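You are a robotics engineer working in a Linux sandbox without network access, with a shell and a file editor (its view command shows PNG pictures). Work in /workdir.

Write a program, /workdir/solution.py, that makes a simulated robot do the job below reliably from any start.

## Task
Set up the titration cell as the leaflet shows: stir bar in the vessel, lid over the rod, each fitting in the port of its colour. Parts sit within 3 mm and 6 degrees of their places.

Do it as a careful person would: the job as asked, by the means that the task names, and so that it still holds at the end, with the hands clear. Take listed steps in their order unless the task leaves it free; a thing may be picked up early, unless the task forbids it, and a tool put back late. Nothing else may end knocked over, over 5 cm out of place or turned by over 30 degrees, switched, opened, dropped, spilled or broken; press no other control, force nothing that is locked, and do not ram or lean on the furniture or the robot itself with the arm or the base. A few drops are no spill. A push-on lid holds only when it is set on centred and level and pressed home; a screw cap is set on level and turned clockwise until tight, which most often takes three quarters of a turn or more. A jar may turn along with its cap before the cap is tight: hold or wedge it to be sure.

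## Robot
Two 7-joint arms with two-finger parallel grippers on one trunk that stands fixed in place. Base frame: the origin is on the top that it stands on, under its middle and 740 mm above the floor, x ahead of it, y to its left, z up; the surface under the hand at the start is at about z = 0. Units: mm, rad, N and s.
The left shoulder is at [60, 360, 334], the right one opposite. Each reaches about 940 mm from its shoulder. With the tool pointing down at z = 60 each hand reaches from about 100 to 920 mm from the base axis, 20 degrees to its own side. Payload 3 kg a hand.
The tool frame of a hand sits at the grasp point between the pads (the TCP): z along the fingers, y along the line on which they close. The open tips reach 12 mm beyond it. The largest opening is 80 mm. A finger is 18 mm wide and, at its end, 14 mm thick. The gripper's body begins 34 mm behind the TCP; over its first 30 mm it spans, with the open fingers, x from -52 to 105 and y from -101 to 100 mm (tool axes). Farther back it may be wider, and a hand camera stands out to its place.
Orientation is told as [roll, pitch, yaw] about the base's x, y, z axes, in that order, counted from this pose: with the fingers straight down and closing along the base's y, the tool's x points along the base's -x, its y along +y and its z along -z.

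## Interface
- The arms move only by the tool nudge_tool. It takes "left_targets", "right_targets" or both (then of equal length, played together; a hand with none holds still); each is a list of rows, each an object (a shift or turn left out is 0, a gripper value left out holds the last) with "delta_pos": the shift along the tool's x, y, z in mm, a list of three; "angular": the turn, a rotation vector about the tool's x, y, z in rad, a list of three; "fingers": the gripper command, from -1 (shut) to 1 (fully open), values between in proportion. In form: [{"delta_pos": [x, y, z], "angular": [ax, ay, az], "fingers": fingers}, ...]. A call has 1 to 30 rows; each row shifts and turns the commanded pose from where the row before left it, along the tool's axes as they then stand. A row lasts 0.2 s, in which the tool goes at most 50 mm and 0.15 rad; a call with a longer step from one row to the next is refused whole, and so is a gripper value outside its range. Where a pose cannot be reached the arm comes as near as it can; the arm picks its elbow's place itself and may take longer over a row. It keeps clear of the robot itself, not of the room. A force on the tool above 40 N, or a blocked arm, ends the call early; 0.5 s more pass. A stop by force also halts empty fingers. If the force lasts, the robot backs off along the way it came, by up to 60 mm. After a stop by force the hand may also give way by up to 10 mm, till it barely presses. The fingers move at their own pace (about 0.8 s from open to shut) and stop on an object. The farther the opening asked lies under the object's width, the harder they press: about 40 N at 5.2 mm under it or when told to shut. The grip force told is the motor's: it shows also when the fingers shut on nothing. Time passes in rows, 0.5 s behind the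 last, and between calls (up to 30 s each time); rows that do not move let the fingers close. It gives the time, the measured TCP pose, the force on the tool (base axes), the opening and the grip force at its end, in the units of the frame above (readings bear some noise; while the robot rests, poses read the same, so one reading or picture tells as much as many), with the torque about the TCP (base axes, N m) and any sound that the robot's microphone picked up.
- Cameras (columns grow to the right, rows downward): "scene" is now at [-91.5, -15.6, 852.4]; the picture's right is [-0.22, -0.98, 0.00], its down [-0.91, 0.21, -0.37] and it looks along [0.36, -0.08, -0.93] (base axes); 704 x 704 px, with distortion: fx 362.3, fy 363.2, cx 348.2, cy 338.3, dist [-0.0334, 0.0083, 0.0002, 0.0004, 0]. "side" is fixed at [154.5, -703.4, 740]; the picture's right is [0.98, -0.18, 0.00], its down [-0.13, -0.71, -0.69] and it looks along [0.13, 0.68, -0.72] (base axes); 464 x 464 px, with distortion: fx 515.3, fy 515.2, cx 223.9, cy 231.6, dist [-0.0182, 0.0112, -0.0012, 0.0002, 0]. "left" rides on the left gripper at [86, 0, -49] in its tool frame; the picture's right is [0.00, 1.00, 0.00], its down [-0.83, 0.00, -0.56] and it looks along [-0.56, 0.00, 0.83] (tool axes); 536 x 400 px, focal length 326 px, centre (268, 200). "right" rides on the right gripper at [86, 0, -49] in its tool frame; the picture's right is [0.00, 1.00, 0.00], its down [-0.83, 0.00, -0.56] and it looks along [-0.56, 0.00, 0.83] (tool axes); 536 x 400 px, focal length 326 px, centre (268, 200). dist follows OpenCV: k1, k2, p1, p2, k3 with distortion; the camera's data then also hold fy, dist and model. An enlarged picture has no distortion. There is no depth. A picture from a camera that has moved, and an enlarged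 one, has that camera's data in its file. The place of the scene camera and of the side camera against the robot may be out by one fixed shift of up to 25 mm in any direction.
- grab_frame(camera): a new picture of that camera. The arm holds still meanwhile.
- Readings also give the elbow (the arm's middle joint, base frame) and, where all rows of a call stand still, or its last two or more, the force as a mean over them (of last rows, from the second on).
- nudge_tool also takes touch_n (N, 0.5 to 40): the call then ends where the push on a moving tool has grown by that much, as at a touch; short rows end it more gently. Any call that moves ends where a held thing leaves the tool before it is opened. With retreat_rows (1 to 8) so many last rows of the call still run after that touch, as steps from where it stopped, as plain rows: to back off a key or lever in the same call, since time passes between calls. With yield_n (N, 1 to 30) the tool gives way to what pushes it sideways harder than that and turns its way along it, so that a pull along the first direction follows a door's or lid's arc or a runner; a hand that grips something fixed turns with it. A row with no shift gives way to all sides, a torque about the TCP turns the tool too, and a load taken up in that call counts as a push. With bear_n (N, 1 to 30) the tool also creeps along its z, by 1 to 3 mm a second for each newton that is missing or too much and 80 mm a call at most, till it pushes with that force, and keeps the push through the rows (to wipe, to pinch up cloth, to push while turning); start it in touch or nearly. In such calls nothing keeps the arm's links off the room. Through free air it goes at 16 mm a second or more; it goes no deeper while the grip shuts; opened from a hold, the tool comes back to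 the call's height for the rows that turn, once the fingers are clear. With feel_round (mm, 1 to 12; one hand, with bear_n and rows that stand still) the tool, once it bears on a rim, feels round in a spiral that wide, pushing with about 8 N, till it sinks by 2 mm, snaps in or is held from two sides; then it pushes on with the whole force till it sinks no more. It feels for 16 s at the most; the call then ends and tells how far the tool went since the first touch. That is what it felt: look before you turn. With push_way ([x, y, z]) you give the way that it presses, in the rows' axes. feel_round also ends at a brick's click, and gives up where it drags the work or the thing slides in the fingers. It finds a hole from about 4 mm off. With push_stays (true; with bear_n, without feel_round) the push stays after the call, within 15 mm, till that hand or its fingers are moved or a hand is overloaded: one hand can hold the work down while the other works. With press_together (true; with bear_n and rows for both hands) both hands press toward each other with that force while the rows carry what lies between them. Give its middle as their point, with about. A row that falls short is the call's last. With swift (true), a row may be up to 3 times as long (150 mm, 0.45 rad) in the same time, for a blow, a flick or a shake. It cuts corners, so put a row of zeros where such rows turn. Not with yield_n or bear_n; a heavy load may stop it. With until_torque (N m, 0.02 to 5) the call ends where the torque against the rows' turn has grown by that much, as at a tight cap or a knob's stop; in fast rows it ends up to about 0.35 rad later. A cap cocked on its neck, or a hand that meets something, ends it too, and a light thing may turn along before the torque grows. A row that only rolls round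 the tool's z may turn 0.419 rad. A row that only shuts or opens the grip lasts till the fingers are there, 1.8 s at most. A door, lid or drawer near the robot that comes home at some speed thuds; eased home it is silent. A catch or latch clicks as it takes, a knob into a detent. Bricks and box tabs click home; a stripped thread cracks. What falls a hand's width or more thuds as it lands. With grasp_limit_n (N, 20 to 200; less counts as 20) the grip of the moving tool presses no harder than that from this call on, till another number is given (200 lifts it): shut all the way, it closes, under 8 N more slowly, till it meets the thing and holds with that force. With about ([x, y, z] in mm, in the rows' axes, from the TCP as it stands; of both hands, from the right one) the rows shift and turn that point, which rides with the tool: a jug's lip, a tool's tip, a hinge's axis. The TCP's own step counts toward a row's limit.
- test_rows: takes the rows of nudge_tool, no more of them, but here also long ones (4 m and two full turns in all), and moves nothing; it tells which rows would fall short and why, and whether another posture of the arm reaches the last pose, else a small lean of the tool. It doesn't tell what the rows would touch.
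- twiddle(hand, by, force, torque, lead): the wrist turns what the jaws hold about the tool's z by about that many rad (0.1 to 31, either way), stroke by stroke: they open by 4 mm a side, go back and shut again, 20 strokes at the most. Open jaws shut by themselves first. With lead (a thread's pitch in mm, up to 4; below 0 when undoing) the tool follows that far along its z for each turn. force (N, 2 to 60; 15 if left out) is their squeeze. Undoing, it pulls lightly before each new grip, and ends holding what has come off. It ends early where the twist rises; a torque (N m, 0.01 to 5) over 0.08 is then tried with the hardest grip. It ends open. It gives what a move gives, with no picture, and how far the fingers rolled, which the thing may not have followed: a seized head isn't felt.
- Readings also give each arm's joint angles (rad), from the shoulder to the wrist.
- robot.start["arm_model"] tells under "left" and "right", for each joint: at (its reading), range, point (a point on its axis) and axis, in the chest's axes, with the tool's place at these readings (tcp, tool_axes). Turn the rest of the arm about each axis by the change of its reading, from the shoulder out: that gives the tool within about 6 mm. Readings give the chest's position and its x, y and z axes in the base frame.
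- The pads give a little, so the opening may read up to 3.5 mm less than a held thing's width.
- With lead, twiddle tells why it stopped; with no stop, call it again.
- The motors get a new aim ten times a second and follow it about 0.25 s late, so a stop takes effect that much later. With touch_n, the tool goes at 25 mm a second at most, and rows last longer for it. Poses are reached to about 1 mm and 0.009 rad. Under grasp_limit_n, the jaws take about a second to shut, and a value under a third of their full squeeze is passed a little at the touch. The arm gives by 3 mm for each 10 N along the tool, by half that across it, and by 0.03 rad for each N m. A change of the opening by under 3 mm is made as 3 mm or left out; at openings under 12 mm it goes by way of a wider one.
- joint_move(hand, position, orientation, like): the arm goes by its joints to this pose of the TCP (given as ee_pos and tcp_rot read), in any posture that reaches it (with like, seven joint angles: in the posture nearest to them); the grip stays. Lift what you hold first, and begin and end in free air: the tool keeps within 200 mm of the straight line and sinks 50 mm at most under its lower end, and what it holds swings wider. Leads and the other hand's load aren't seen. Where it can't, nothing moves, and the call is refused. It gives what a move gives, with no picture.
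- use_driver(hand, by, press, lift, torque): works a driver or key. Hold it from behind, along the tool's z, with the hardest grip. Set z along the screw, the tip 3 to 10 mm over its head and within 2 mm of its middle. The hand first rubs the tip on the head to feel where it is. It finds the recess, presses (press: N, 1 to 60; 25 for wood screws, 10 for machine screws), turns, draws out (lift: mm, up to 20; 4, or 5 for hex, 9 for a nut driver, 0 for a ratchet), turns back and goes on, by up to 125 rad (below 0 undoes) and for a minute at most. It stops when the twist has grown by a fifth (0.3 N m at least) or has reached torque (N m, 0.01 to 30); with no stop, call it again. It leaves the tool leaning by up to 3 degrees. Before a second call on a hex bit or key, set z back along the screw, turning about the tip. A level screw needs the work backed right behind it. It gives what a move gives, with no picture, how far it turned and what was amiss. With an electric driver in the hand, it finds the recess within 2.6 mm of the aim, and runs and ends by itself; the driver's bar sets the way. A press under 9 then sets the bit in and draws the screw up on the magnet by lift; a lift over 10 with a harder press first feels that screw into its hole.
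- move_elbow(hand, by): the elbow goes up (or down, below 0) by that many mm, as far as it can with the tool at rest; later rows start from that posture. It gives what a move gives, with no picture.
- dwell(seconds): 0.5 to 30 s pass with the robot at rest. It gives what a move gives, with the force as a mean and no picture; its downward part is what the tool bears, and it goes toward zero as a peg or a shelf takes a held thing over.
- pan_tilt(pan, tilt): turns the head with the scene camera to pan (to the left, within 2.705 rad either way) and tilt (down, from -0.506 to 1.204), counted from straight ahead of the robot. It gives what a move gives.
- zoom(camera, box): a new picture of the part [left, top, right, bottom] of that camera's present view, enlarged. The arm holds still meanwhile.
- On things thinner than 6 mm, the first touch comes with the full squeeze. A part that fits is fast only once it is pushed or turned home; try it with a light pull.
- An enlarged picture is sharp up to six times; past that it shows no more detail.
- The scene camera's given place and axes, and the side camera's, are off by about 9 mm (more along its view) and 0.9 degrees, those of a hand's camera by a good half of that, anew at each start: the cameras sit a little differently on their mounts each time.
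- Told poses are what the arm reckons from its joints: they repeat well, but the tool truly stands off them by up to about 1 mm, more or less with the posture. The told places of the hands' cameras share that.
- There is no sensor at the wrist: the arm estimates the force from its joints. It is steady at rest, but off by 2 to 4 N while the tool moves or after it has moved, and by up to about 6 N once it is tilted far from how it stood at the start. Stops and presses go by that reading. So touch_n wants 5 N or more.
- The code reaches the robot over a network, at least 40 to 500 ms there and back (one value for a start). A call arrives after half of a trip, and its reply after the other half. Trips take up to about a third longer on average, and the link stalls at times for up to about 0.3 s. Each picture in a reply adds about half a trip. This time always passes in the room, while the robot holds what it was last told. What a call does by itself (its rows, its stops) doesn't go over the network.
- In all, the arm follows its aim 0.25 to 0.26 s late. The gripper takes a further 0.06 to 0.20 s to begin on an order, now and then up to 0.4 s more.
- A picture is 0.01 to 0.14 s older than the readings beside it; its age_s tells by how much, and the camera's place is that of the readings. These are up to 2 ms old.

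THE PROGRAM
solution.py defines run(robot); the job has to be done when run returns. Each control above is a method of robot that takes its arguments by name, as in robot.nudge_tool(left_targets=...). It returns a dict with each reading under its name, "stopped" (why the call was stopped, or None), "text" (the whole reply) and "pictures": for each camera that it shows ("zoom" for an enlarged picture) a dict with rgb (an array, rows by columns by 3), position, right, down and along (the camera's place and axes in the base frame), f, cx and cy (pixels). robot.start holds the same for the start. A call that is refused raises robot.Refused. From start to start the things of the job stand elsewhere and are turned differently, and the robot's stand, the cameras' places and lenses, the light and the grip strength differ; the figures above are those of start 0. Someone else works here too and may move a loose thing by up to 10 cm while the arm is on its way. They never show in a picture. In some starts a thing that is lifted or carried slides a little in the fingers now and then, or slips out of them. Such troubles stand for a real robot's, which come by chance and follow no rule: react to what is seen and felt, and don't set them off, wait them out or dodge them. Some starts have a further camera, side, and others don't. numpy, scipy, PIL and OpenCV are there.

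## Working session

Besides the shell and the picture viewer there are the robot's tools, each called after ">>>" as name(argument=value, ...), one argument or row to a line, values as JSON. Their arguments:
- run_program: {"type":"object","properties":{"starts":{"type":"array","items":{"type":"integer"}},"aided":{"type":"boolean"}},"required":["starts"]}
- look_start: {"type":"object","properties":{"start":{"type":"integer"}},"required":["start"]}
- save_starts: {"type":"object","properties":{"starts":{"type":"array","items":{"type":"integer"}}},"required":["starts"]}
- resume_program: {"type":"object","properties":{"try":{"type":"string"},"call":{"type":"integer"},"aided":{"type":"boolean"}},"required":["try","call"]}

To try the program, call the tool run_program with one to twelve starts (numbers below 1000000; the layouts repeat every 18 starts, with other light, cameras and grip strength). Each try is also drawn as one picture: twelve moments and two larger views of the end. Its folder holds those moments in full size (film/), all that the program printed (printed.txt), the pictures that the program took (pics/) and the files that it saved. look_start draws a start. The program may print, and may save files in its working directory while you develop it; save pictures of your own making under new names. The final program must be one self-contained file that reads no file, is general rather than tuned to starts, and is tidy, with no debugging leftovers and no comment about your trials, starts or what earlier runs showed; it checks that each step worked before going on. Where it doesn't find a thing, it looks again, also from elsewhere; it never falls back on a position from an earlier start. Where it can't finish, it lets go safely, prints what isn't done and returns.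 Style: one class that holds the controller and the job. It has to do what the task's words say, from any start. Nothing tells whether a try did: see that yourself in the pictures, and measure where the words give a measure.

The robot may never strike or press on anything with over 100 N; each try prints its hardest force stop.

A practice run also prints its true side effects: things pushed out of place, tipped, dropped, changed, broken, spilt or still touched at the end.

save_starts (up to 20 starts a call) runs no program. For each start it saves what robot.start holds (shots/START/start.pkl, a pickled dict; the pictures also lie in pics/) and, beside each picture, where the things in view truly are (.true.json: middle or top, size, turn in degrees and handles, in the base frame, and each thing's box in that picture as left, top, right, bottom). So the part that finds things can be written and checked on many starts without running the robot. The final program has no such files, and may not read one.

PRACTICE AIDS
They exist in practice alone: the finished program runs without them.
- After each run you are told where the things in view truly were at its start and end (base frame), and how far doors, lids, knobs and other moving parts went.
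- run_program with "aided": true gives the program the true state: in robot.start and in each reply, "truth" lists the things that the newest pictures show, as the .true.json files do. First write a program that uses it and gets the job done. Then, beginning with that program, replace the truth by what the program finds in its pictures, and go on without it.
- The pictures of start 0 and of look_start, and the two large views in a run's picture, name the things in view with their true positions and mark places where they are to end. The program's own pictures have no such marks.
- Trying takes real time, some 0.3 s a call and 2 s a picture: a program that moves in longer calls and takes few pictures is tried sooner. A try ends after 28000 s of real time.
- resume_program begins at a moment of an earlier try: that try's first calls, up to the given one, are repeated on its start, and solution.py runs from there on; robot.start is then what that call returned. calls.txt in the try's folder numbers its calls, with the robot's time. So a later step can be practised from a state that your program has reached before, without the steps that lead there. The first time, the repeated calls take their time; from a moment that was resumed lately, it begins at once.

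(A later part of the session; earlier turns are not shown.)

```bash
cd /workdir && cat src/d_see.py
```

```text
    # ---------------------------------------------------------------- seeing

    def look(self, hand, box=None):
        """A picture by the hand's camera, whose place is reckoned from the tool's so that eye and hand agree."""
        reply = self.robot.zoom(camera=hand, box=box) if box else self.robot.grab_frame(camera=hand)
        picture = reply["pictures"]["zoom" if box else hand]
        axes = np.array([picture["right"], picture["down"], picture["along"]]).T
        tool = self.measured(hand)
        lens = Pose(tool.p - self.offset[hand] + tool.R @ LENS, Rotation.from_matrix(axes).as_matrix())
        return View(hand, np.float32(picture["rgb"]) + 10, lens, picture["f"],
                    np.array([picture["cx"], picture["cy"]]) - 0.5, tool, self.reading[hand + "_opening"])

    def eye(self, view):
        return nudged(Pose(view.lens.p + self.offset[view.hand], view.lens.R), self.mount[view.hand])

    def pixels(self, view, points):
        eye = self.eye(view)
        local = (points - eye.p) @ eye.R
        return local[..., :2] / np.maximum(local[..., 2:], 5) * view.f + view.centre

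    def shows(self, view, point):
        column, row = self.pixels(view, point) - view.centre
        return abs(column) < 230 and -170 < row < 90

    def members(self, name, pose):
        """The things by whose looks this one is found in that pose, with their poses in its frame."""
        if name == "vessel" and lies(pose):
            return {name: upright(0, 0), "wall": upright(0, 0)}
        if name == "holder":
            return {name: upright(0, 0), **{other: upright(PARTS[other].slot, 0, 98) for other in FITTINGS
                                            if self.in_holder(other)}}
        if name == "stand" and "lid" in self.done:
            return {other: PARTS[other].seat for other in self.done[2:]}
        if name == "stand" and "vessel" in self.done:
            return {name: upright(0, 0), "vessel": PARTS["vessel"].seat}
        return {name: upright(0, 0)}

    def in_holder(self, name):
        return (name in FITTINGS and name not in self.done and name not in self.loose
                and not any(load and load.name == name for load in self.load.values()))

    def surroundings(self, view, skip):
        """Models and poses of what may hide a thing or lie behind it."""
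        fingers = [piece for side in (-1, 1) for piece in
                   drum("unknown", -14, 13, 0, (0, side * (view.opening / 2 + 8)), (10, 8))
                   + drum("unknown", -50, -14, 5, (0, side * (view.opening / 2 + 20)), (10, 16))]
        things = [(fingers, view.tool)]
        poses = {name: self.whereabouts(name) for name in MODELS}
        load = self.load[view.hand]
        if load:
            poses[load.name] = chain(view.tool, load.pose)
        if poses["vessel"] and next(iter(skip)) != "vessel":
            things.append((GLASS, poses["vessel"]))
        return things + [(MODELS[name], pose) for name, pose in poses.items() if pose and name not in skip]

    def render(self, view, things):
        """Paints the slices from the bottom up, those of a lying thing from its far end, at twice the picture's
        size. Returns the picture of their numbers and for each number: the thing, the colour and the rings."""
        image, eye = np.zeros(2 * np.array(view.rgb.shape[:2]), np.uint16), self.eye(view)
        pieces = [(-1, 0, np.zeros((2, len(ROUND), 3)), 0, -np.inf)]
        for owner, (model, pose) in enumerate(things):
            rings = pose.p + np.array([piece.rings for piece in model]) @ pose.R.T
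            layers = rings[..., 2].mean(2).max(1).round(2)
            if lies(pose):
                layers = layers.max() + 5 - 0.01 * np.abs((rings.mean((1, 2)) - eye.p) @ pose.R[:, 2])
            pieces += [(owner, piece.colour, ring, piece.bore, layer)
                       for piece, ring, layer in zip(model, rings, layers)]
        owners, colours, rings, bores, layers = map(np.array, zip(*pieces))
        order = np.argsort(layers, kind="stable")
        order = order[(order == 0) | ((rings[order] - eye.p) @ eye.R[:, 2] > 5).all((1, 2))]
        for number, flat in enumerate(np.float32(32 * self.pixels(view, rings[order[1:]]) + 8), 1):
            shapes = [cv2.convexHull(flat.reshape(-1, 2))]
            if bores[order[number]]:
                hole = flat + np.float32(1 - bores[order[number]]) * (flat.mean(1, keepdims=True) - flat)
                area, through = cv2.intersectConvexConvex(*map(cv2.convexHull, hole))
                shapes += [through] if area > 0 else []
            cv2.fillPoly(image, [np.int32(np.round(shape)) for shape in shapes], number, shift=4)
        return image, owners[order], colours[order], rings[order]

    def outline(self, view, subject, others):
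        """Points on the subject's visible colour borders: pixel, outward normal, depth, colour inside and outside."""
        image, owners, colours, rings = self.render(view, subject + others)
        shown = np.uint8(np.where((owners < len(subject)) & (colours != UNKNOWN), colours, 0))
        painted, found = shown[image], [np.zeros((0, 6))]
        for colour in np.unique(shown[shown > 0]):
            for contour in cv2.findContours(np.uint8(painted == colour), cv2.RETR_LIST, cv2.CHAIN_APPROX_NONE)[0]:
                line = contour[:, 0].astype(float)
                at, way = (gaussian_filter1d(line, 2, 0, order, mode="wrap")[::5] for order in (0, 1))
                found.append(np.c_[at, way[:, ::-1] * [-1, 1] / (np.hypot(*way.T)[:, None] + 1e-9), line[::5]])
        found = np.concatenate(found)
        found = found[((found[:, :2] > 8) & (found[:, :2] < np.array(image.shape[::-1]) - 9)).all(1)]
        inner, outer = (image[tuple(np.int32(np.round(points.T[::-1])))]
                        for points in (found[:, 4:], found[:, :2] + 2.5 * found[:, 2:4]))
        keep = (inner > outer) & (colours[inner] != colours[outer]) & (colours[outer] != UNKNOWN)
        at, normal, inner, outer = found[keep, :2] / 2 - 0.25, found[keep, 2:4], inner[keep], outer[keep]
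        eye = self.eye(view)
        depths = (rings - eye.p) @ eye.R[:, 2]
        slope = np.c_[(at - view.centre) / view.f, np.ones(len(at))] @ eye.R[2]
        depth = np.clip((rings[..., 2].mean((1, 2))[inner] - eye.p[2]) / np.minimum(slope, -1e-3),
                        depths.min((1, 2))[inner], depths.max((1, 2))[inner])
        return at, normal, np.maximum(depth, 5), colours[inner], colours[outer]

    @staticmethod
    def edges(view, at, normal, contrast, reach):
        """How far along each normal the picture has an edge of that contrast; not a number where it has none."""
        steps = np.arange(-reach - 3, reach + 3.1, 0.5)
        grid = np.float32(at[:, None] + steps[:, None] * normal[:, None])
        profile = cv2.remap(view.rgb, grid, None, cv2.INTER_LINEAR, borderMode=cv2.BORDER_REPLICATE)
        contrast = contrast / (contrast ** 2).sum(1, keepdims=True)
        tones = profile / profile.mean(1, keepdims=True) @ TONE
        slope = gaussian_filter1d((tones * contrast[:, None]).sum(-1), 2, 1, 1)
        peaks = np.where((slope >= np.roll(slope, 1, 1)) & (slope > np.roll(slope, -1, 1)), slope, 0)
        best = np.argmax((peaks * np.exp(-0.5 * (steps / reach) ** 2))[:, 5:-5], 1) + 5
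        before, top, after = (slope[np.arange(len(best)), best + k] for k in (-1, 0, 1))
        offset = steps[best] + 0.25 * (before - after) / np.minimum(before - 2 * top + after, -1e-6)
        return np.where(peaks[np.arange(len(best)), best] > 0.035, offset, np.nan)

    def fit(self, views, members, pose, slack, reaches=(8, 5, 3, 3), pivot=None, mount_slack=(0,) * 6):
        """Moves the model until its outline lies on the edges in the views. The slacks tell how far the pose may
        stray, along and about the pivot's axes, and how far the camera may on its mount. Tells the share of the
        outline that is then seen, all colours counting alike."""
        hand, pivot = views[0].hand, pivot or upright(*pose.p)
        held, mount = chain(inverse(pivot), pose), self.mount[hand]
        spread, change = np.r_[slack, mount_slack], np.zeros(12)
        others = [self.surroundings(view, members) for view in views]
        for reach in reaches:
            frame = nudged(pivot, change[:6])
            subject = [(MODELS[name], chain(chain(frame, held), place)) for name, place in members.items()]
            rows = [np.zeros((0, 15))]
            for view, things in zip(views, others):
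                at, normal, depth, inner, outer = self.outline(view, subject, things)
                if len(at):
                    eye, ray = self.eye(view), (at - view.centre) / view.f
                    points = eye.p + np.c_[ray * depth[:, None], depth] @ eye.R.T
                    pull = np.c_[normal, -(normal * ray).sum(1)] @ eye.R.T * (view.f / depth[:, None])
                    rows.append(np.c_[pull @ pivot.R, np.cross(points - frame.p, pull) @ pivot.R,
                                      -pull @ eye.R, -np.cross(points - eye.p, pull) @ eye.R,
                                      self.edges(view, at, normal, TONES[outer] - TONES[inner], reach), inner,
                                      np.maximum(1.2, 0.7 * view.f / depth)])
            rows = np.concatenate(rows)
            seen = np.isfinite(rows[:, 12])
            J, offsets, step = rows[seen, :12], rows[seen, 12], np.zeros(12)
            for scale in reach * np.array([2, 1, 0.5, 0.3, 0.25, 0.25]):
                weights = min(0.5, 25 * len(views) / max(len(J), 1)) / (1 + ((offsets - J @ step) / scale) ** 2)
                A = (J * spread).T * weights
                step = spread * np.linalg.solve(A @ (J * spread) + np.eye(12), A @ (offsets + J @ change)) - change
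            change = change + step
            self.mount[hand] = mount + change[6:]
        hits = np.abs(rows[:, 12] - rows[:, :12] @ step) < rows[:, 14]
        counts = np.bincount(rows[:, 13].astype(int), minlength=UNKNOWN)
        shares = np.bincount(rows[:, 13].astype(int), hits, UNKNOWN) / np.maximum(counts, 1)
        weights = np.minimum(counts, 30)
        return Match(shares @ weights / max(weights.sum(), 18), chain(nudged(pivot, change[:6]), held))

    @staticmethod
    def likeness(view):
        """For each colour, a picture of how well the pixels match it."""
        tones = np.log(cv2.GaussianBlur(view.rgb, (0, 0), 0.7)) @ np.float32(TONE)
        coarse = cv2.blur(tones, (9, 9))[::4, ::4].reshape(-1, 3)
        tones -= np.median(coarse[np.abs(coarse[:, 0] - np.percentile(coarse[:, 0], 92)) < 0.1], 0)
        plain = np.linalg.norm(TONES[:, None, :2] - TONES[:3, :2], axis=2).min(1)
        return [np.clip(1 - np.linalg.norm((tones - tone) * [1, 1, 0.5], axis=2) / max(width, 0.3), 0, 1)
                for tone, width in zip(TONES[:UNKNOWN], plain)]

    def from_above(self, view, image, z, corner, cell, size, outside=0.0):
        """The image as it falls on a grid of `size` cells on the level z: rows run along x, columns along y."""
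        eye = self.eye(view)
        camera = np.array([[view.f, 0, view.centre[0]], [0, view.f, view.centre[1]], [0, 0, 1]])
        grid = np.array([[0, cell, 0], [cell, 0, 0], [*corner, z] - eye.p]).T
        return cv2.warpPerspective(np.float32(image), camera @ eye.R.T @ grid, size[::-1],
                                   flags=cv2.INTER_LINEAR | cv2.WARP_INVERSE_MAP, borderValue=outside)

    def candidates(self, name, view, rest):
        """The most likely places of a thing that lies like `rest`, anywhere on the table in the view."""
        grids = {} if lies(rest) else {"leaflet": (6, 180), "vessel": (2, 1), "stir bar": (2, 24)}
        (cell, yaws), members = grids.get(name, (3, 72)), self.members(name, rest)
        leaflets = [([piece._replace(colour=UNKNOWN) for piece in MODELS["leaflet"]], pose)
                    for pose in self.leaflets if name != "leaflet"]
        image, _, colours, _ = self.render(view, self.surroundings(view, members) + leaflets)
        pale = lies(rest) and name in ("vessel", "sleeve")
        hidden = ((colours == UNKNOWN) | pale & (colours > 0))[image[::2, ::2]]
        likeness = [np.where(hidden, 0.2, image) for image in self.likeness(view)]
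        loops = []
        for member, place in members.items():
            for piece in (FALLEN_PROBES if lies(rest) else PROBES)[member]:
                ring = piece.rings[0][np.r_[:len(ROUND), 0]]
                run = np.r_[0, np.cumsum(np.linalg.norm(np.diff(ring, axis=0), axis=1))]
                ring = np.array([np.interp(np.linspace(0, run[-1], 17)[1:], run, axis) for axis in ring.T]).T
                loops.append((piece.colour, rest.p + place.p + ring @ place.R.T))
        border = int(max(np.hypot(*ring.T[:2]).max() for _, ring in loops) / cell) + 2
        corner = np.array([-20, -820.0])
        size = tuple(np.int32((self.walls + 150 * (name == "leaflet") - corner) / cell))
        maps = [self.from_above(view, likeness[colour], ring[:, 2].mean(), corner - border * cell, cell,
                                (size[0] + 2 * border, size[1] + 2 * border), 0.2) for colour, ring in loops]
        best, best_yaw = np.zeros(size, np.float32), np.zeros(size)
        for yaw in np.arange(yaws) * 2 * np.pi / yaws:
            score = np.ones(size, np.float32)
            for grid, (_, ring) in zip(maps, loops):
                cells = np.int32(np.round(ring @ rz(yaw)[:2].T / cell)) + border
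                score *= 0.03 + sum(grid[i:i + size[0], j:j + size[1]] for i, j in cells) / len(cells)
            best_yaw[score > best] = yaw
            best = np.maximum(best, score)
        found = []
        for _ in range(4):
            i, j = np.unravel_index(np.argmax(best), size)
            place = upright(*(corner + cell * np.array([i, j])), rest.p[2], best_yaw[i, j])
            found.append(Match(best[i, j] ** (1 / len(loops)), Pose(place.p, place.R @ rest.R)))
            cv2.circle(best, (int(j), int(i)), border // 2, 0, -1)
        return found

    def matches(self, name, views):
        """The places on the table where these views show the thing, the surest first."""
        rest, found = resting(name), []
        members = self.members(name, rest)
        for view in views:
            for likelihood, guess in self.candidates(name, view, rest):
                support, pose = self.fit([view], members, guess, (10, 10, 3, 0.01, 0.01, 0.2), (10, 6, 3, 3))
                if support > PROOF[name]:
                    found.append(Match(support + 0.3 * likelihood, upright(*pose.p[:2], rest.p[2], yaw_of(pose))))
        return [match.pose for match in sorted(found, key=lambda match: -match.support)]

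    def note(self, name, pose, height=None):
        """Records a thing's place. Of the turns that look alike, it keeps the one nearest to the last."""
        last = self.at.get(name, pose)
        count = 360 if name == "vessel" or name in FITTINGS else 1 + (name == "stir bar")
        alike = self.turned(upright(*pose.p[:2], height or resting(name).p[2], yaw_of(pose)), count)
        self.at[name] = levelled(pose) if lies(pose) else min(alike, key=lambda pose: np.linalg.norm(pose.R - last.R))

    def stands_in_slot(self, name, view):
        """Whether the view shows a fitting in the holder. One that has been handled may lean there."""
        sway, slot = 0.06 if name in self.handled else 0.005, self.slot(name)
        support, pose = self.fit([view], {name: upright(0, 0)}, slot, (1, 1, 0.3, sway, sway, 0), (12, 8, 5, 3, 3))
        self.lean.pop(name, None)
        if support > 0.6 and pose.R[2, 2] < np.cos(0.035):
            self.lean[name] = Pose(0 * UP, slot.R.T @ pose.R)
        return support > 0.42

    def sight(self, name, view):
        """Finds a thing in the view, at its last place or elsewhere. Tells whether it did."""
        if name in FITTINGS and name not in self.loose:
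            return self.sight("holder", view) and self.stands_in_slot(name, view)
        if name in self.at:
            last, members = self.at[name], self.members(name, self.at[name])
            slacks = [(1, 1, 0.3, 0.002, 0.002, 0.015)] * (name == "stand") + [(3, 3, 0.5, 0.002, 0.002, 0.05)]
            fits = [self.fit([view], members, last, slack, (12, 8, 5, 3, 3)) for slack in slacks]
            match = max(fits, key=lambda match: match.support - 0.03 * apart(match.pose, last))
            if match.support > 0.48:
                self.note(name, match.pose, last.p[2])
                return True
        for pose in self.matches(name, [view])[:1] if name in PROOF else []:
            self.note(name, self.fit([view], self.members(name, pose), pose, (3, 3, 0.5, 0.002, 0.002, 0.05)).pose)
            return True
        return False

    def glimpse_fallen(self, name, view):
        """Where the view seems to show a part lying on its side, or None."""
        rest = fallen(name)._replace(p=fallen(name).p * UP)
        fits = [self.fit([view], self.members(name, rest), guess, (10, 10, 1, 0.01, 0.01, 0.2), (10, 6, 3, 3))
                for likelihood, guess in self.candidates(name, view, rest) if likelihood > 0.45]
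        support, pose = max(fits, key=lambda match: match.support, default=(0, None))
        return pose if support > 0.55 else None

    def drift(self, name, view):
        """How far the lid has taken a fitting's port from where it belongs above the stand's foot."""
        support, foot = self.fit([view], {"stand": upright(0, 0)}, self.at["stand"], (2, 2, 0.3, 0.002, 0.002, 0.03))
        return (self.seat(name).p - chain(foot, PARTS[name].seat).p)[:2] * (support > 0.7)

    def table_map(self, view, corner, cell, size, outside=0.0):
        return self.from_above(view, self.likeness(view)[0], 0, corner, cell, size, outside) > 0.35

    def map_room(self, views):
        """Finds the walls where the table ends, and the leaflets that stand on it."""
        table = np.any([self.table_map(view, (0, -1200), 4, (300, 600)) for view in views], 0)
        points = 4.0 * np.argwhere(cv2.morphologyEx(np.uint8(table), cv2.MORPH_OPEN, np.ones((7, 7)))) - [0, 1200]
        if len(points):
            self.walls = points.max(0) - [10, 0]
        leaflets = []
        for pose in self.matches("leaflet", views):
            beneath = (np.abs((points - pose.p[:2]) @ pose.R[:2, :2]) < [80, 170]).all(1)
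            if beneath.sum() < 300 and all(apart(pose, other) > 200 for other in leaflets):
                leaflets.append(pose)
        self.leaflets = leaflets or self.leaflets

    def is_bare(self, spot):
        """Whether a view from above showed nothing but table around the spot."""
        return any(self.table_map(view, spot.p[:2] - 56, 4, (29, 29)).mean() > 0.97 for view in self.overviews)

    def check_load(self, hand, view):
        """Looks whether a held fitting has slid down between the fingers, and whether it or the lid has swung."""
        name, held, firm = self.load[hand]
        if name in ("vessel", "stir bar"):
            return

        def best_fit(depths, tilts, sway):
            found = []
            for sunk, tilt in itertools.product(depths, tilts):
                pivot = chain(view.tool, Pose(0 * UP, ry(tilt)))
                support, pose = self.fit([view], {name: upright(0, 0)}, chain(pivot, chain(held, upright(0, 0, -sunk))),
                                         (0.6, 0.6, 2.5, 0.004, sway, 0.02), (10, 6, 3, 3), pivot)
                found.append(Match(support - 0.003 * sunk - 0.1 * abs(tilt), chain(inverse(view.tool), pose)))
            return max(found, key=lambda match: match.support)

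        level = best_fit((0, 4, 8, 12) if name in FITTINGS else (0,), (0,), 0.004)
        sunk = -chain(inverse(held), level.pose).p[2]
        if level.support > 0.5 and sunk > 4:
            pose = chain(held, upright(0, 0, -sunk))
            self.load[hand] = Load(name, pose, firm and inverse(pose).p[2] < PARTS[name].top - 6)
        off_its_grip = abs(view.opening - PARTS[name].width) > 3.5
        least = max(level.support + (0.05 if off_its_grip else 0.22), 0.6)
        if least < 0.95:
            swung = best_fit((0, 7), (0, 0.12, -0.12, 0.26, -0.26, 0.45, -0.45), 0.06)
            if swung.support > least:
                steady = np.linalg.norm(turn_of(swung.pose.R @ held.R.T)) < 0.07
                self.load[hand] = Load(name, swung.pose, steady and self.load[hand].firm)
        if off_its_grip:
            self.load[hand] = self.load[hand]._replace(firm=False)

    def bar_on_floor(self, view):
        """The stir bar's pose in the frame of its seat, from a view down into the vessel, or None."""
        seat, cell = self.seat("stir bar"), 0.4
        grid = np.moveaxis(np.mgrid[-80:81, -80:81], 0, -1) * cell
        tones = np.log(cv2.GaussianBlur(view.rgb, (0, 0), 1)) @ np.float32(TONE)
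        shown, *shades = (self.from_above(view, image, seat.p[2], seat.p[:2] + grid[0, 0], cell, grid.shape[:2])
                          for image in (np.ones(tones.shape[:2]), -tones[..., 0], 0.5 * tones[..., 2]))
        floor = np.float32((shown > 0.999) & (np.linalg.norm(grid, axis=2) < 30))
        share = cv2.GaussianBlur(floor, (0, 0), 8) + 1e-6
        image = sum(floor * np.clip((shade - cv2.GaussianBlur(shade * floor, (0, 0), 8) / share) / 0.02, -1, 1)
                    for shade in shades)
        found = []
        for yaw in np.arange(120) * np.pi / 120:
            along, across = np.moveaxis(grid[32:-32, 32:-32] @ rz(yaw)[:2, :2], 2, 0)
            outside = np.hypot(np.maximum(np.abs(along) - 10.7, 0), across) - 3.8
            score = 1
            for side in (across > 0, across < 0):
                shape = -outside * np.exp(-0.5 * (outside / 1.5) ** 2) * side
                shape /= np.where(shape > 0, shape[shape > 0].sum(), -shape[shape < 0].sum())
                score = score * np.maximum(cv2.filter2D(image, -1, shape, borderType=cv2.BORDER_CONSTANT), 0)
            best = np.unravel_index(np.argmax(score), score.shape)
            found.append(Match(np.sqrt(score[best]), upright(*(seat.p[:2] + grid[best]), seat.p[2], yaw)))
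        support, pose = max(found, key=lambda match: match.support)
        return chain(inverse(seat), pose) if support > 0.75 else None
```

```bash
cd /workdir && cat src/e_job.py
```

```text
    # ---------------------------------------------------------------- finding things

    def look_at(self, point, distance, tilts=(0.0, 0.25)):
        """A view of the point by an empty hand, or None if none gets there."""
        for way in self.viewpoints([hand for hand in HANDS if not self.load[hand]], point, distance, tilts)[:3]:
            with contextlib.suppress(Setback):
                self.reach(way.hand, way.q)
                return self.look(way.hand)
        return None

    def sweep(self, near):
        """Yields views of the table from above, beginning near a point; then once more from other places."""
        for start, distance, tilts in ((170, 480, (0.5, 0.25)), (60, 340, (0.25, 0.0))):
            points = [np.array([x, y, 0.0]) for x in np.arange(start, self.walls[0] - 200, 250)
                      for y in np.arange(start - 350, self.walls[1] - 40, 300)]
            for point in sorted(points, key=lambda point: np.linalg.norm(point - near)):
                view = self.look_at(point, distance, tilts)
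                if view:
                    yield view

    def all_round(self, hand, point):
        """Up to five postures from which the camera sees the point, as unlike each other as can be."""
        near, far = self.viewpoints([hand], point, 220), self.viewpoints([hand], point, 300, (0.3,))
        ways = []
        for pool in (near, far, near, far, near):
            if pool:
                best = np.argmax([min((np.linalg.norm(way.pose.R - other.pose.R) for other in ways), default=0)
                                  - 0.15 * way.cost for way in pool])
                ways.append(pool.pop(best))
        return sorted(ways, key=lambda way: way.q[6])

    def views_from(self, ways):
        views = []
        for way in ways:
            with contextlib.suppress(Setback):
                self.reach(way.hand, way.q)
                views.append(self.look(way.hand))
        return views

    def find_fallen(self, name, view):
        """Whether a part that was handled lies on its side in this view, as close views then bear out. It counts as
        lying flat unless they show clearly that one end rests on something."""
        guess = name in self.handled and name in FALLEN_PROBES and self.glimpse_fallen(name, view)
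        if not guess:
            return False
        middle = chain(guess, upright(0, 0, np.mean(extent(name)))).p
        views = [view] + self.views_from(max((self.all_round(hand, middle) for hand in HANDS), key=len))
        flat, propped = (self.fit(views, self.members(name, guess), guess, slack, (20, 14, 10, 6, 3, 3))
                         for slack in ((10, 10, 0.3, 0.005, 0.005, 0.2), (10, 10, 10, 0.2, 0.2, 0.2)))
        support, pose = propped if propped.support > flat.support + 0.1 else flat
        if support < 0.5 or not lies(pose):
            return False
        self.note(name, pose)
        self.loose.add(name)
        return True

    def search(self, name):
        """Looks for a thing where it was last, then all over the table."""
        last = self.whereabouts(name)
        near = last.p if last else np.array([250.0, 100, 0])
        views = itertools.chain([self.look_at(near, 330)], self.sweep(near))
        if not any(view and (self.sight(name, view) or self.find_fallen(name, view)) for view in views):
            self.missed.append(name)
            raise Setback(f"the {name} is nowhere to be seen")

    def take_stock(self, names):
        for name in names:
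            for pose in self.matches(name, self.overviews)[:1]:
                self.note(name, pose)

    def survey(self):
        """Maps the room, finds the things of the job and calibrates the hands' cameras on one of them."""
        self.park()
        room = [self.look(hand) for hand in HANDS]
        self.map_room(room)
        self.overviews = list(itertools.islice(self.sweep(np.array([200.0, 0, 0])), 8))
        self.take_stock(THINGS)
        for name in THINGS:
            if name not in self.at:
                self.search(name)
        anchor = next((name for name in ("stand", "holder", "lid") * 2 if self.calibrate(name)), None)
        if not anchor:
            raise Setback("the cameras cannot be calibrated")
        self.map_room(room)
        self.take_stock(name for name in THINGS if name != anchor)

    def calibrate(self, name):
        """Finds how the cameras sit on their mounts and how the arms differ, from views all round a thing."""
        ways = {hand: self.all_round(hand, raised(self.at[name], SHAPES[name][0].top - 12).p) for hand in HANDS}
        if min(map(len, ways.values())) < 4:
            return False
        places = []
        for hand in HANDS:
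            views, mount = self.views_from(ways[hand]), self.mount[hand]
            if len(views) < 3:
                return False
            support, pose = self.fit(views, self.members(name, self.at[name]), self.at[name],
                                     (10, 10, 0.3, 0.001, 0.001, 0.1), (24, 16, 10, 6, 3, 2),
                                     mount_slack=(6, 6, 8, 0.01, 0.01, 0.01))
            if support < 0.85:
                self.mount[hand] = mount
                self.search(name)
                return False
            self.note(name, pose)
            places.append(self.at[name])
        if apart(*places) < 6:
            self.at[name] = places[0]
            self.offset["right"] = places[0].p - places[1].p
            self.aim["right"] = Pose(self.aim["right"].p + self.offset["right"], self.aim["right"].R)
        return True

    # ---------------------------------------------------------------- handling

    def come_above(self, way):
        try:
            self.reach(way.hand, way.above)
        except Setback:
            self.refused.append((way.hand, way.pose))
            raise

    def close_in(self, way, hover, target):
        """Comes down to `hover` above a working pose, which `target` finds anew in a view before and after.
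        Returns that pose, or None if it is no longer about where it was planned."""
        self.come_above(way)
        pose = way.pose
        for last in (False, True):
            view = self.look(way.hand)
            if last or self.shows(view, way.pose.p):
                pose = target(view)
            if pose is None or apart(pose, way.pose) > 7 or np.linalg.norm(pose.R - way.pose.R) > 0.25:
                self.withdraw(way)
                return None
            if not self.slide(way.hand, raised(pose, hover), 5 if last else 25):
                self.give_up(way, f"the {way.hand} hand cannot come down")
            self.check_grip(way.hand)
        return pose

    def withdraw(self, way):
        """Lifts the tool straight up to the height from which the approach began."""
        height = self.tool_at(way.hand, way.above).p[2] - self.aim[way.hand].p[2]
        if height > 3:
            self.slide(way.hand, raised(self.aim[way.hand], height), 15)
        self.check_grip(way.hand)

    def give_up(self, way, reason):
        self.refused.append((way.hand, way.pose))
        self.withdraw(way)
        raise Setback(reason)

    def take(self, name):
        """Grips the part and lifts it. Returns the hand, and the free spot to bring it to if there is need."""
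        _, way, grasp, spot = self.plan(name)
        hand, wide = way.hand, self.opening(name, grasp, PARTS[name].slack)
        relative = chain(inverse(self.whereabouts(name)), way.pose)
        self.set_fingers(hand, wide)
        seen = []

        def target(view):
            seen.append(self.sight(name, view))
            return chain(self.whereabouts(name), relative) if seen[-1] else None

        pose = self.close_in(way, 60, target)
        if pose is None:
            if not seen[-1]:
                self.refused.append((hand, way.pose))
                self.search(name)
            raise Setback(f"the {name} is not where it was")
        if not self.slide(hand, pose, 5, touch_n=TOUCH):
            self.give_up(way, f"the fingers cannot come down beside the {name}")
        self.handled.add(name)
        if abs(self.set_fingers(hand, 0) - self.opening(name, grasp)) > 3.5:
            self.set_fingers(hand, wide)
            self.withdraw(way)
            raise Setback(f"the grip on the {name} failed")
        self.load[hand] = Load(name, inverse(grasp))
        if self.lean.pop(name, None):
            self.slide(hand, chain(self.slot(name), grasp), 1, touch_n=TOUCH)
        self.withdraw(way)
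        self.check_load(hand, self.look(hand))
        return hand, spot

    def lower(self, hand, pose, allowance, seek):
        """Lowers the tool by touch. Tells whether it met something within the allowance of the pose. With `seek`
        it feels round for the opening where the part meets a rim."""
        for _ in range(4):
            before = self.aim[hand].p
            if self.slide(hand, Pose(np.r_[before[:2], pose.p[2] - 10], pose.R), 4, touch_n=TOUCH):
                return False
            self.check_grip(hand)
            if self.measured(hand).p[2] - pose.p[2] < allowance:
                return True
            if seek:
                self.reading = self.robot.nudge_tool(**{hand + "_targets": [{}] * 3}, bear_n=10, feel_round=3,
                                                     push_way=(pose.R.T @ -UP).tolist())
                self.aim[hand] = Pose(self.measured(hand).p, pose.R)
            elif before[2] - self.measured(hand).p[2] < 0.7:
                break
        return False

    def put(self, hand, goals, base=None):
        """Sets the held part down at the handiest of the goals and lets go. Goals on a `base` follow that thing
        if it is seen to stand a little differently. A fitting in its port draws the lid back to the middle of its
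        play. Returns a view from just above the part."""
        name, part = self.load[hand].name, PARTS[self.load[hand].name]
        grasp = inverse(self.load[hand].pose)
        ways = self.ways_down(hand, name, grasp, goals, {})
        if not ways:
            raise Setback(f"the {hand} arm cannot set the {name} down")
        way, views, seen = ways[0], [], []
        relative = chain(inverse(self.at.get(base, upright(0, 0))), chain(way.pose, inverse(grasp)))

        def goal():
            return chain(self.at.get(base, upright(0, 0)), relative)

        def target(view):
            self.check_load(hand, view)
            views.append(view)
            seen.append(base is None or blind(way.pose) or self.sight(base, view) or base in self.vouched)
            return chain(goal(), inverse(self.load[hand].pose)) if seen[-1] else None

        if base and blind(way.pose):
            self.search(base)
        pose = self.close_in(way, part.depth + 12, target)
        self.vouched.clear()
        if pose is None:
            if not seen[-1]:
                self.search(base)
                self.vouched.add(base)
            raise Setback(f"the place for the {name} is not where it was")
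        dropped = name == "stir bar" and base
        if dropped:
            down = self.slide(hand, pose, 4, touch_n=TOUCH)
        else:
            allowance = 20 if not base else 5 if name == "lid" else 8.5
            down = self.lower(hand, pose, allowance, base and self.load[hand].firm)
        if not down:
            self.give_up(way, f"the {name} does not go down into its place")
        if base == "stand" and name in FITTINGS:
            centred = pose.p[:2] - self.drift(name, views[-1])
            self.slide(hand, Pose(np.r_[centred, self.aim[hand].p[2]], pose.R), 1, touch_n=TOUCH)
        self.set_fingers(hand, self.opening(name, grasp, 6 if dropped else 9))
        self.slide(hand, raised(self.aim[hand], 60), 10)
        view = self.look(hand)
        if self.set_fingers(hand, 0) > 3:
            self.give_up(way, f"the {name} came up again with the open fingers")
        self.load[hand] = None
        self.loose = self.loose - {name} if base else self.loose | {name}
        self.at[name] = goal()
        self.withdraw(way)
        return view

    def holding(self):
        return next((hand for hand in HANDS if self.load[hand]), None)

    def set_aside(self, hand, on_table=False):
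        """Puts the held part back into the holder or on the table, so that it can be taken afresh."""
        name = self.load[hand].name
        if name in FITTINGS and on_table:
            self.put(hand, [chain(place, rest) for spot in self.free_spots(70)[:3] for place in self.turned(spot, 12)
                            for rest in (fallen(name), upright(0, 0, PARTS[name].depth))])
        else:
            self.put(hand, self.homes(name), "holder" if name in FITTINGS else None)

    def fetch(self, name):
        """Takes the part. Returns the hand, or None if the part had to be set down again to be taken afresh."""
        hand, spot = self.take(name)
        if spot:
            self.put(hand, [spot], "holder" if name in FITTINGS and not lies(spot) else None)
        elif name in FITTINGS and not self.load[hand].firm:
            print(f"{name}: it slid in the fingers")
            self.set_aside(hand)
        return self.holding()

    # ---------------------------------------------------------------- the stir bar

    def peer(self):
        """Looks straight down into the vessel. Returns the stir bar's pose in the frame of its seat, or None."""
        floor, ways = self.seat("stir bar").p, []
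        hands = [self.holding()] if self.holding() else HANDS
        for hand, tilt, yaw in itertools.product(hands, (0.3, 0.45), np.arange(12) * np.pi / 6):
            R = rz(yaw) @ ry(tilt) @ DOWN
            tips = self.tip_balls(self.reading[hand + "_opening"], self.load[hand])
            ways.append(self.approach(hand, Pose(floor + 300 * UP - R @ LENS, R), tips))
        ways = sorted(filter(None, ways), key=lambda way: way.cost + np.abs(way.q - self.joints(way.hand)).sum())
        for way in ways[:9:4]:
            with contextlib.suppress(Setback):
                self.reach(way.hand, way.q)
                view = self.look(way.hand)
                self.sight("stand", view)
                middle = np.clip(self.pixels(view, self.seat("stir bar").p), 48, [487, 351]).round()
                bar = self.bar_on_floor(self.look(way.hand, np.r_[middle - 48, middle + 48].tolist()))
                if bar:
                    return bar
        return None

    @staticmethod
    def bar_error(bar):
        """The stir bar's shift along and across itself, and its turn as a way at its radius of gyration."""
        return np.r_[bar.p[:2] @ bar.R[:2, :2], GYRATION * ((yaw_of(bar) + np.pi / 2) % np.pi - np.pi / 2)]

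    def bar_misfit(self, bar):
        error = self.bar_error(bar)
        return max(np.hypot(*error[:2]) / SHIFT, abs(error[2]) / GYRATION / TURN)

    def best_push(self, bar):
        """The push that brings the stir bar nearest to its seat, or None. A push's effect tells how far the place
        of touch moves with each part of the bar's error. Slanting pushes on its ends are short, as the tip slips."""
        pushes = []
        for k in range(16):
            local, slanting = rz(k * np.pi / 8)[:2, 0], k % 4 > 0
            for along in range(-10, 11, 5) if k % 8 == 4 else [-10.5 * np.sign(local[0])]:
                effect, way = np.r_[local, local[1] * along / GYRATION], bar.R[:2, :2] @ local
                need, touch = -self.bar_error(bar) @ effect, bar.p[:2] + along * bar.R[:2, 0] - 6.9 * way
                if need > 0 and np.linalg.norm(touch) < 31.8:
                    length, start = min(need, 4 if slanting else 10), touch - 4 * way
                    gain = (need ** 2 - (need - length) ** 2) / (effect @ effect) / (1 + slanting)
                    pushes.append(Push(gain, start * min(1, 31 / np.linalg.norm(start)), touch + length * way,
                                       way, length, effect))
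        return max(pushes, key=lambda push: push.gain, default=None)

    def stroke(self, hand, start, end):
        """Lowers the held probe into the vessel and moves its tip over the floor between two points. It leans so
        that its plug keeps off the glass. Tells whether the tip came down beside the stir bar, not on it."""
        seat, grasp = self.seat("stir bar"), inverse(self.load[hand].pose)
        ways = self.ways_down(hand, POKER, grasp, self.turned(raised(seat, PARTS[POKER].depth - 3)), {})
        if not ways:
            raise Setback("the probe cannot reach into the vessel")
        way = ways[0]

        def tool(point, height):
            offset = seat.R @ [*point, 0]
            leaning = turn(np.cross(offset, UP) / 200) @ way.pose.R @ grasp.R.T
            tip = Pose(seat.p + offset + (height - 5) * UP, leaning)
            return chain(chain(tip, upright(0, 0, PARTS[POKER].depth)), grasp)

        self.come_above(way)
        entry = 0.7 * start
        if not (self.slide(hand, tool(entry, 100)) and self.slide(hand, tool(entry, 25), 15, touch_n=TOUCH)):
            self.give_up(way, "the probe does not go into the vessel")
        self.slide(hand, tool(start, 14), 5, touch_n=TOUCH)
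        self.slide(hand, tool(start, -3), 2, touch_n=6)
        height = max(self.measured(hand).p[2] - tool(start, 0).p[2], -2) + 2
        back = start
        if height < 9.5:
            back = end + 2 * (start - end) / np.linalg.norm(start - end)
            self.slide(hand, tool(start, height), 2)
            self.slide(hand, tool(end, height), 1.5, touch_n=TOUCH)
            self.slide(hand, tool(back, height), 2)
        self.slide(hand, tool(back, 20), 5)
        self.slide(hand, tool(0.7 * back, 100), 15)
        self.withdraw(way)
        return height < 9.5

    def centre_bar(self):
        """If the stir bar has landed askew, pushes it into place with the tip of the probe."""
        bias, bar = np.zeros(2), self.bar
        for _ in range(16):
            push = bar and self.bar_misfit(bar) > (0.6 if self.holding() else 0.75) and self.best_push(bar)
            if not push:
                break
            try:
                hand = self.holding() or self.fetch(POKER)
                if not hand:
                    continue
                pushed = self.stroke(hand, push.start - bias, push.end - bias)
                before, bar = bar, self.peer()
                if bar:
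                    moved = self.bar_error(chain(inverse(before), bar)) @ push.effect
                    bias = np.clip(bias + push.way * (0.5 * (moved - push.length) if pushed else 2), -3, 3)
            except Setback as setback:
                print(f"stir bar: {setback}")
        if not bar:
            self.doubts["stir bar"] = "was put in the vessel, but is not seen there"
        elif self.bar_misfit(bar) > 1:
            self.doubts["stir bar"] = "lies in the vessel, but not in its place"

    # ---------------------------------------------------------------- the job

    def misfit(self, name, view):
        """How far a part that was let go is seen from its seat, in units of what is allowed, or None if unseen."""
        slack = (1, 1, 4, 0.02, 0.02, 0) if name in FITTINGS else (3, 3, 3, 0.03, 0.03, 0.05 * (name == "lid"))
        support, pose = self.fit([view], {name: upright(0, 0)}, self.seat(name), slack, (12, 8, 5, 3, 3))
        if support < 0.45:
            return None
        error = chain(inverse(self.seat(name)), pose)
        self.at[name] = pose
        return max(np.linalg.norm(error.p * [1, 1, 0.7]) / SHIFT, np.linalg.norm(turn_of(error.R)) / TURN)

    def confirm(self, name, view):
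        """Checks a part in its seat, if need be from elsewhere, and takes it off the list if it is amiss."""
        if name == "stir bar":
            self.bar = self.peer()
            misfit = 0 if self.bar else None
        else:
            if name != "lid":
                self.sight("stand", view)
            misfit = self.misfit(name, view)
            for distance, tilt in ((190, 0.0), (240, 0.4)):
                if misfit is None or misfit > 1:
                    view = self.look_at(raised(self.seat(name), PARTS[name].top / 2).p, distance, (tilt, 0.25))
                    misfit = view and self.misfit(name, view)
        if misfit is not None and misfit <= 1:
            return
        self.done.remove(name)
        if misfit is None:
            try:
                self.search(name)
            except Setback:
                self.doubts[name] = "was put in its place, but is not seen there"
                self.done.append(name)
                return
        elif name in FITTINGS:
            self.loose.add(name)
        raise Setback(f"the {name} does not sit in its place")

    def install(self, name, afresh):
        """One attempt to bring a part to its seat."""
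        hand = self.holding()
        if hand and (afresh or self.load[hand].name != name):
            self.set_aside(hand)
        hand = self.holding() or self.fetch(name)
        if not hand:
            return
        view = self.put(hand, self.goals(name, inverse(self.load[hand].pose)), "stand")
        self.done.append(name)
        self.confirm(name, view)

    def park(self):
        for hand in HANDS:
            self.travel(hand, PARKED)

    def assemble(self):
        self.survey()
        for name in PARTS:
            for attempt in range(16):
                if attempt % 4 == 0:
                    self.refused.clear()
                try:
                    self.install(name, attempt % 2 == 0)
                except Setback as setback:
                    print(f"{name}: {setback}")
                if name in self.done or self.missed.count(name) > 2:
                    break
            if name not in self.done:
                raise Setback(f"giving up on the {name}")
            if name == "stir bar":
                self.centre_bar()

    def run(self):
        try:
            self.assemble()
        except (Setback, self.robot.Refused) as failure:
            print(failure)
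        for on_table in (False, False, True, True):
            with contextlib.suppress(Setback, self.robot.Refused):
                if self.holding():
                    self.refused.clear()
                    self.set_aside(self.holding(), on_table)
        with contextlib.suppress(Setback, self.robot.Refused):
            self.park()
        self.doubts.update({name: "is not in place" for name in PARTS if name not in self.done})
        print("\n".join(f"The {name} {doubt}." for name, doubt in self.doubts.items()) or "The cell is set up.")
```

```bash
cd /workdir/dev && cat fall.py w1.py ad2.py ad3.py; cat build.py
```

```text
import builtins
class DEV(DEV):
    """test rig: lets each part go once in mid-air to practise picking it up"""
    def centre_bar(s): pass
    def fetch(s, name):
        hand = super().fetch(name)
        if hand and name not in s.fell and name not in ('lid', 'stir bar'):
            s.fell.add(name); a = s.aim[hand]; rng = s.rig
            if name == 'vessel':
                p = Pose(a.p * [1, 1, 0] + 135 * UP, a.R @ ry(rng.choice([-.75, .75])))
                s.slide(hand, Pose(a.p, p.R)); s.slide(hand, p, 15, touch_n=8)
            else:
                way = s.ways_down(hand, name, inverse(s.load[hand].pose), s.goals(name, None), {})[0]
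                s.travel(HANDS[hand == 'left'], PARKED)
                nodes = s.route(hand, way.above, 24) or s.route(hand, way.above, 10); k = rng.uniform(.25, .75) * (len(nodes) - 1)
                s.travel(hand, nodes[int(k)] + (k % 1) * (nodes[int(k) + 1] - nodes[int(k)]))
            s.set_fingers(hand, 80); s.load[hand] = None
            s.slide(hand, raised(s.aim[hand], 30))
            raise Setback('LET GO')
        return hand
    def find_fallen(s, name, view):
        r = super().find_fallen(name, view)
        if r:
            t = s.tr(name); p = s.at[name]; mid = chain(p, upright(0, 0, np.mean(extent(name)))).p
            print('found', name, mid.round(), 'pitch %.1f' % np.degrees(np.arcsin(p.R[2, 2])), t and ((mid - t['centre']).round(1), t['tilt']), 'call', len(s.robot.log))
        return r
    def plan(s, name):
        r = super().plan(name)
        if lies(s.whereabouts(name)): print('plan', 'R' if r.spot and lies(r.spot) else 'H' if r.spot else 'S', '%.2f' % (np.pi / 2 - np.arccos(-r.grasp.R[2, 2])), 'blind' * int(blind(r.grasp)), 'c%.0f' % r.cost)
        return r
    def assemble(s):
        s.fell = set(); s.rig = np.random.default_rng(int(abs(s.reading['left_ee_pos'][0]) * 10))
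        real = sys.stdout; sys.stdout = open('rig.txt', 'w'); res = []
        try:
            s.survey()
            for name in PARTS:
                fails = 0
                for attempt in range(10):
                    if attempt % 4 == 0: s.refused.clear()
                    try: s.install(name, attempt % 2 == 0)
                    except Setback as e: print(f"{name}: {e}", len(s.robot.log)); fails += 'no arm' in str(e); last = str(e)
                    if name in s.done or s.missed.count(name) > 0 or fails > 0: break
                if name in s.fell: res.append('%s:%s' % (name[:4], attempt + 1 if name in s.done else last[-14:]))
                if name not in s.done and name in ('vessel', 'lid', 'stir bar'): break
        finally:
            sys.stdout.close(); sys.stdout = real; print(*res)
import sys
from S import *
# in-hand true pose of the load along a run
r=sys.argv[1]; L=log(r); a,b=int(sys.argv[2]),int(sys.argv[3]); last=None
for i,e in list(enumerate(L))[a:b]:
    if 'state' in e: c=cell(e)
    if 'state' not in e: 
        if e.get('reply',{}).get('stopped') or 'out of reach' in e.get('reply',{}).get('text',''):
            h='left' if 'left_targets' in e['args'] or e['args'].get('hand')=='left' else 'right'; R=e['reply']
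            print(i,'<'.join(e['stack'][1:3]),R[h+'_ee_pos'],R[h+'_ft_force'],(R['stopped'] or R['text'][R['text'].find('out of reach'):])[:110])
        continue
    h=e['args']['camera']; ld=c.load[h]; T=truth(e)
    if ld and ld.name in T and e['call']!='zoom':
        t=T[ld.name]; tool=c.measured(h); p=chain(tool,ld.pose); P=PARTS[ld.name]
        mid={'vessel':[0,0,42.5],'lid':[0,15,18.5],'stir bar':[0,0,0]}.get(ld.name,[0,0,(P.top-P.depth)/2])
        d=tool.R.T@(np.array(t['centre'])+c.offset['left']-(p.p+p.R@mid))
        print(i,e['stack'][2],ld.name,'t',e['t'],'centre err (tool)',d.round(1),'true tilt',t['tilt'],'believed %.0f'%np.degrees(np.arccos(min(1,p.R[2,2]))),'tool tilt %.0f'%np.degrees(np.arccos(-tool.R[2,2])),'open',c.reading[h+'_opening'])
from S import *
cases=[]
for d in sorted(glob.glob('/workdir/runs/027*')):
    L=log(os.path.basename(d))
    for l in open(d+'/rig.txt'):
        if l.startswith('found'):
            n=l[6:l.index(' [')]; k=int(l.split()[-1])
            e=next((e for e in L[k:] if 'state' in e),None)
            if e is None: continue
            c=cell(e)
            if n not in c.at or not lies(c.at[n]): continue
            cases.append((d[-3:],n,e['state']))
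pickle.dump(cases,open('ad2.pkl','wb')); print(len(cases))
from S import *
cases=pickle.load(open('ad2.pkl','rb'))
def room(c,n,tool,op):
    tips=c.tip_balls(op); T=Pose(tool.p[None],tool.R[None]); r,o,_=c.hand_gaps(T,tips,{n}); return min(r[0],o[0]+10)
for r,n,st in cases:
    c=cell({'state':st}); c.missed=[]; c.load=dict.fromkeys(HANDS); pose=c.at[n]
    order=list(PARTS); c.done=order[:order.index(n)]; c.loose={n}
    out=[]
    for skews in ((0,),(.4,-.4),(.8,-.8),(1.1,-1.1),(1.57,)):
        best=(-99,); ok=False
        for skew in skews:
          for lean in (0,.3,-.3,.6,-.6,.8,-.8):
            for roll in (0,np.pi):
              for h in ([PARTS[n].tips[0]+12] if n!='vessel' else [45,70]):
                P=PARTS[n]; at=pose.p+h*pose.R[:,2]; R=rz(np.arctan2(*pose.R[1::-1,2])+skew+roll)@ry(lean)@DOWN
                low=12*np.cos(lean)+9*abs(np.sin(lean)); p=at+UP*(low-min(P.width/2-1.2,8))
                op=min(80,P.width/np.cos(skew)+18*abs(np.tan(skew))+12) if skew<1.5 else 0
                if n=='vessel' and skew: continue
                x=room(c,n,Pose(p,R),op)
                if x>2 and not ok: ok=any(c.approach(hh,Pose(p,R),c.tip_balls(op),{n},60) for hh in HANDS)
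                best=max(best,(x,lean))
        out.append('%4.0f%s'%(best[0],'*' if ok else ' '))
    print(r,n[:5],pose.p[:2].round(),*out)
import sys
mode=sys.argv[1]
R=lambda *f:''.join(open('/workdir/'+x).read() for x in f)
core=('src/a_head.py','src/b_motion.py','src/c_plan.py')
if mode=='aided': s=R(*core,'src/e_job.py','dev/tw.py','dev/aided.py','dev/log.py')
if mode=='dev': s=R(*core,'src/d_see.py','src/e_job.py','dev/tw.py','dev/watch.py','dev/log.py')
if mode=='x': s=R(*core,'src/d_see.py','src/e_job.py','dev/tw.py','dev/watch.py',sys.argv[2],'dev/log.py')
if mode=='final': s=R(*core,'src/d_see.py','src/e_job.py')+'\n\ndef run(robot):\n    TitrationCell(robot).run()\n'
open('/workdir/solution.py','w').write(s); compile(s,'s','exec'); print(len(s.splitlines()),'lines')
```

```bash
cd /workdir && for d in runs/027_*; do echo == $d; cat $d/rig.txt | cut -c1-220; done | head -150
```

```text
== runs/027_start140
calib stand False [0. 0.]
calib holder True [ 0.55 -0.43]
vessel: LET GO 60
vessel: the vessel is not where it was 64
bar 2.0 1 true 1.8 0
sleeve: LET GO 215
search sleeve call 219
sleeve: the sleeve is nowhere to be seen 261
stopper: LET GO 278
search stopper call 282
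found stopper [263.  95.   7.] pitch -0.1 (array([-0.4, -0.4, -0.6]), 91) call 300
stopper: the stopper is not where it was 300
stopper: no arm can take the stopper 300
temperature probe: LET GO 316
search temperature probe call 320
found temperature probe [381.  22.   7.] pitch -0.0 (array([ 0.6, -0.3,  0.1]), 90) call 342
temperature probe: the temperature probe is not where it was 342
plan H 0.45 blind c13
search holder call 353
dosing tip: LET GO 409
search dosing tip call 412
found dosing tip [311. 138.   7.] pitch -0.1 (array([ 0. ,  0.3, -0.2]), 90) call 428
dosing tip: the dosing tip is not where it was 428
dosing tip: no arm can take the dosing tip 428
drying tube: LET GO 445
search drying tube call 449
found drying tube [248. 153.   8.] pitch 0.1 (array([-15.3,  -5.6,  -0.2]), 90) call 469
drying tube: the drying tube is not where it was 469
drying tube: no arm can take the drying tube 469
electrode: LET GO 484
search electrode call 488
found electrode [420.  78.   7.] pitch 0.3 (array([ 0.2,  0.6, -0.5]), 89) call 511
electrode: the electrode is not where it was 511
electrode: no arm can take the electrode 511
== runs/027_start141
vessel: LET GO 68
search vessel call 72
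found vessel [311. 166.  35.] pitch 0.1 (array([ 0.4,  0.5, -0.5]), 90) call 89
vessel: the vessel is not where it was 89
vessel: no arm can take the vessel 89
== runs/027_start142
vessel: LET GO 70
search vessel call 73
found vessel [105.  34.  36.] pitch 0.1 (array([ 0.1,  0.7, -0.5]), 90) call 90
vessel: the vessel is not where it was 90
plan H 0.30  c12
bar 0.9 -1 true 0.7 0
sleeve: LET GO 222
search sleeve call 225
sleeve: the sleeve is nowhere to be seen 309
stopper: LET GO 322
search stopper call 325
stopper: the stopper is nowhere to be seen 378
temperature probe: LET GO 391
search temperature probe call 394
found temperature probe [ 332. -177.    8.] pitch -0.1 (array([ 0.6, -0.5, -1.4]), 92) call 407
temperature probe: the temperature probe is not where it was 407
temperature probe: no arm can take the temperature probe 407
dosing tip: LET GO 423
search dosing tip call 426
dosing tip: the dosing tip is nowhere to be seen 466
drying tube: LET GO 482
search drying tube call 485
drying tube: the drying tube is nowhere to be seen 511
search electrode call 517
electrode: the electrode is not where it was 536
search electrode call 539
electrode: the electrode is not where it was 558
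search electrode call 561
electrode: the electrode is nowhere to be seen 590
== runs/027_start143
vessel: LET GO 73
search vessel call 77
vessel: the vessel is nowhere to be seen 114
== runs/027_start144
vessel: LET GO 64
search vessel call 67
found vessel [284. 158.  36.] pitch 0.2 (array([-0.7, -0.3, -0.3]), 90) call 84
vessel: the vessel is not where it was 84
plan H 0.30  c12
search vessel call 93
vessel: the vessel is not where it was 96
plan H 0.30  c14
bar 2.3 1 true 2.1 0
sleeve: LET GO 217
search sleeve call 221
sleeve: the sleeve is nowhere to be seen 284
stopper: LET GO 298
search stopper call 301
found stopper [ 170. -171.    7.] pitch -0.2 (array([-1.4, -0. , -1. ]), 91) call 323
stopper: the stopper is not where it was 323
stopper: no arm can take the stopper 323
temperature probe: the temperature probe slipped out of the fingers 333
temperature probe: LET GO 348
search temperature probe call 352
found temperature probe [ 358. -102.    7.] pitch 0.0 (array([-1.3, -0.3,  0.2]), 90) call 368
temperature probe: the temperature probe is not where it was 368
plan H 0.30  c8
slid temperature probe False [ 2.4 -0.2  4.9] [ 0. 31.  0.] call 384
temperature probe: the place for the temperature probe is not where it was 385
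lower temperature probe 2 False call 392
temperature probe: the temperature probe does not go down into its place 393
lower temperature probe 2 False call 401
temperature probe: the temperature probe does not go down into its place 402
slid temperature probe False [-0.1  0.3  1.9] [-0.  5. -0.] call 407
lower temperature probe 2 False call 410
temperature probe: the temperature probe does not go down into its place 411
lower temperature probe 2 False call 419
temperature probe: the temperature probe does not go down into its place 420
lower temperature probe 2 False call 428
temperature probe: the temperature probe does not go down into its place 429
slid temperature probe False [-3.8 -0.   5. ] [0. 0. 0.] call 432
dosing tip: LET GO 456
search dosing tip call 459
found dosing tip [ 314. -119.    7.] pitch -0.1 (array([-0.3, -0.6,  0.1]), 90) call 473
dosing tip: the dosing tip is not where it was 473
dosing tip: no arm can take the dosing tip 473
drying tube: LET GO 488
search drying tube call 492
found drying tube [ 49. -27.   7.] pitch -0.0 (array([-0.4,  0.7, -0.6]), 90) call 508
drying tube: the drying tube is not where it was 508
drying tube: no arm can take the drying tube 508
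electrode: LET GO 523
search electrode call 527
found electrode [ 451. -303.    7.] pitch 0.4 (array([0.2, 1.2, 0.1]), 89) call 544
electrode: the electrode is not where it was 544
electrode: no arm can take the electrode 544
== runs/027_start145
vessel: the fingers cannot come down beside the vessel 65
vessel: the fingers cannot come down beside the vessel 74
vessel: LET GO 89
stir bar: the grip on the stir bar failed 125
stir bar: the stir bar is not where it was 128
bar 1.3 -2 true 2.5 -2
sleeve: LET GO 191
search sleeve call 196
sleeve: the sleeve is nowhere to be seen 277
stopper: LET GO 294
search stopper call 297
found stopper [322. 271.   7.] pitch -0.1 (array([-0.2, -0.2, -0.6]), 91) call 315
stopper: the stopper is not where it was 315
stopper: no arm can take the stopper 315
temperature probe: LET GO 331
search temperature probe call 335
found temperature probe [285. 194.   8.] pitch 0.0 (array([-0.8, -0.1,  0.5]), 90) call 353
temperature probe: the temperature probe is not where it was 353
temperature probe: no arm can take the temperature probe 353
dosing tip: LET GO 370
search dosing tip call 374
```

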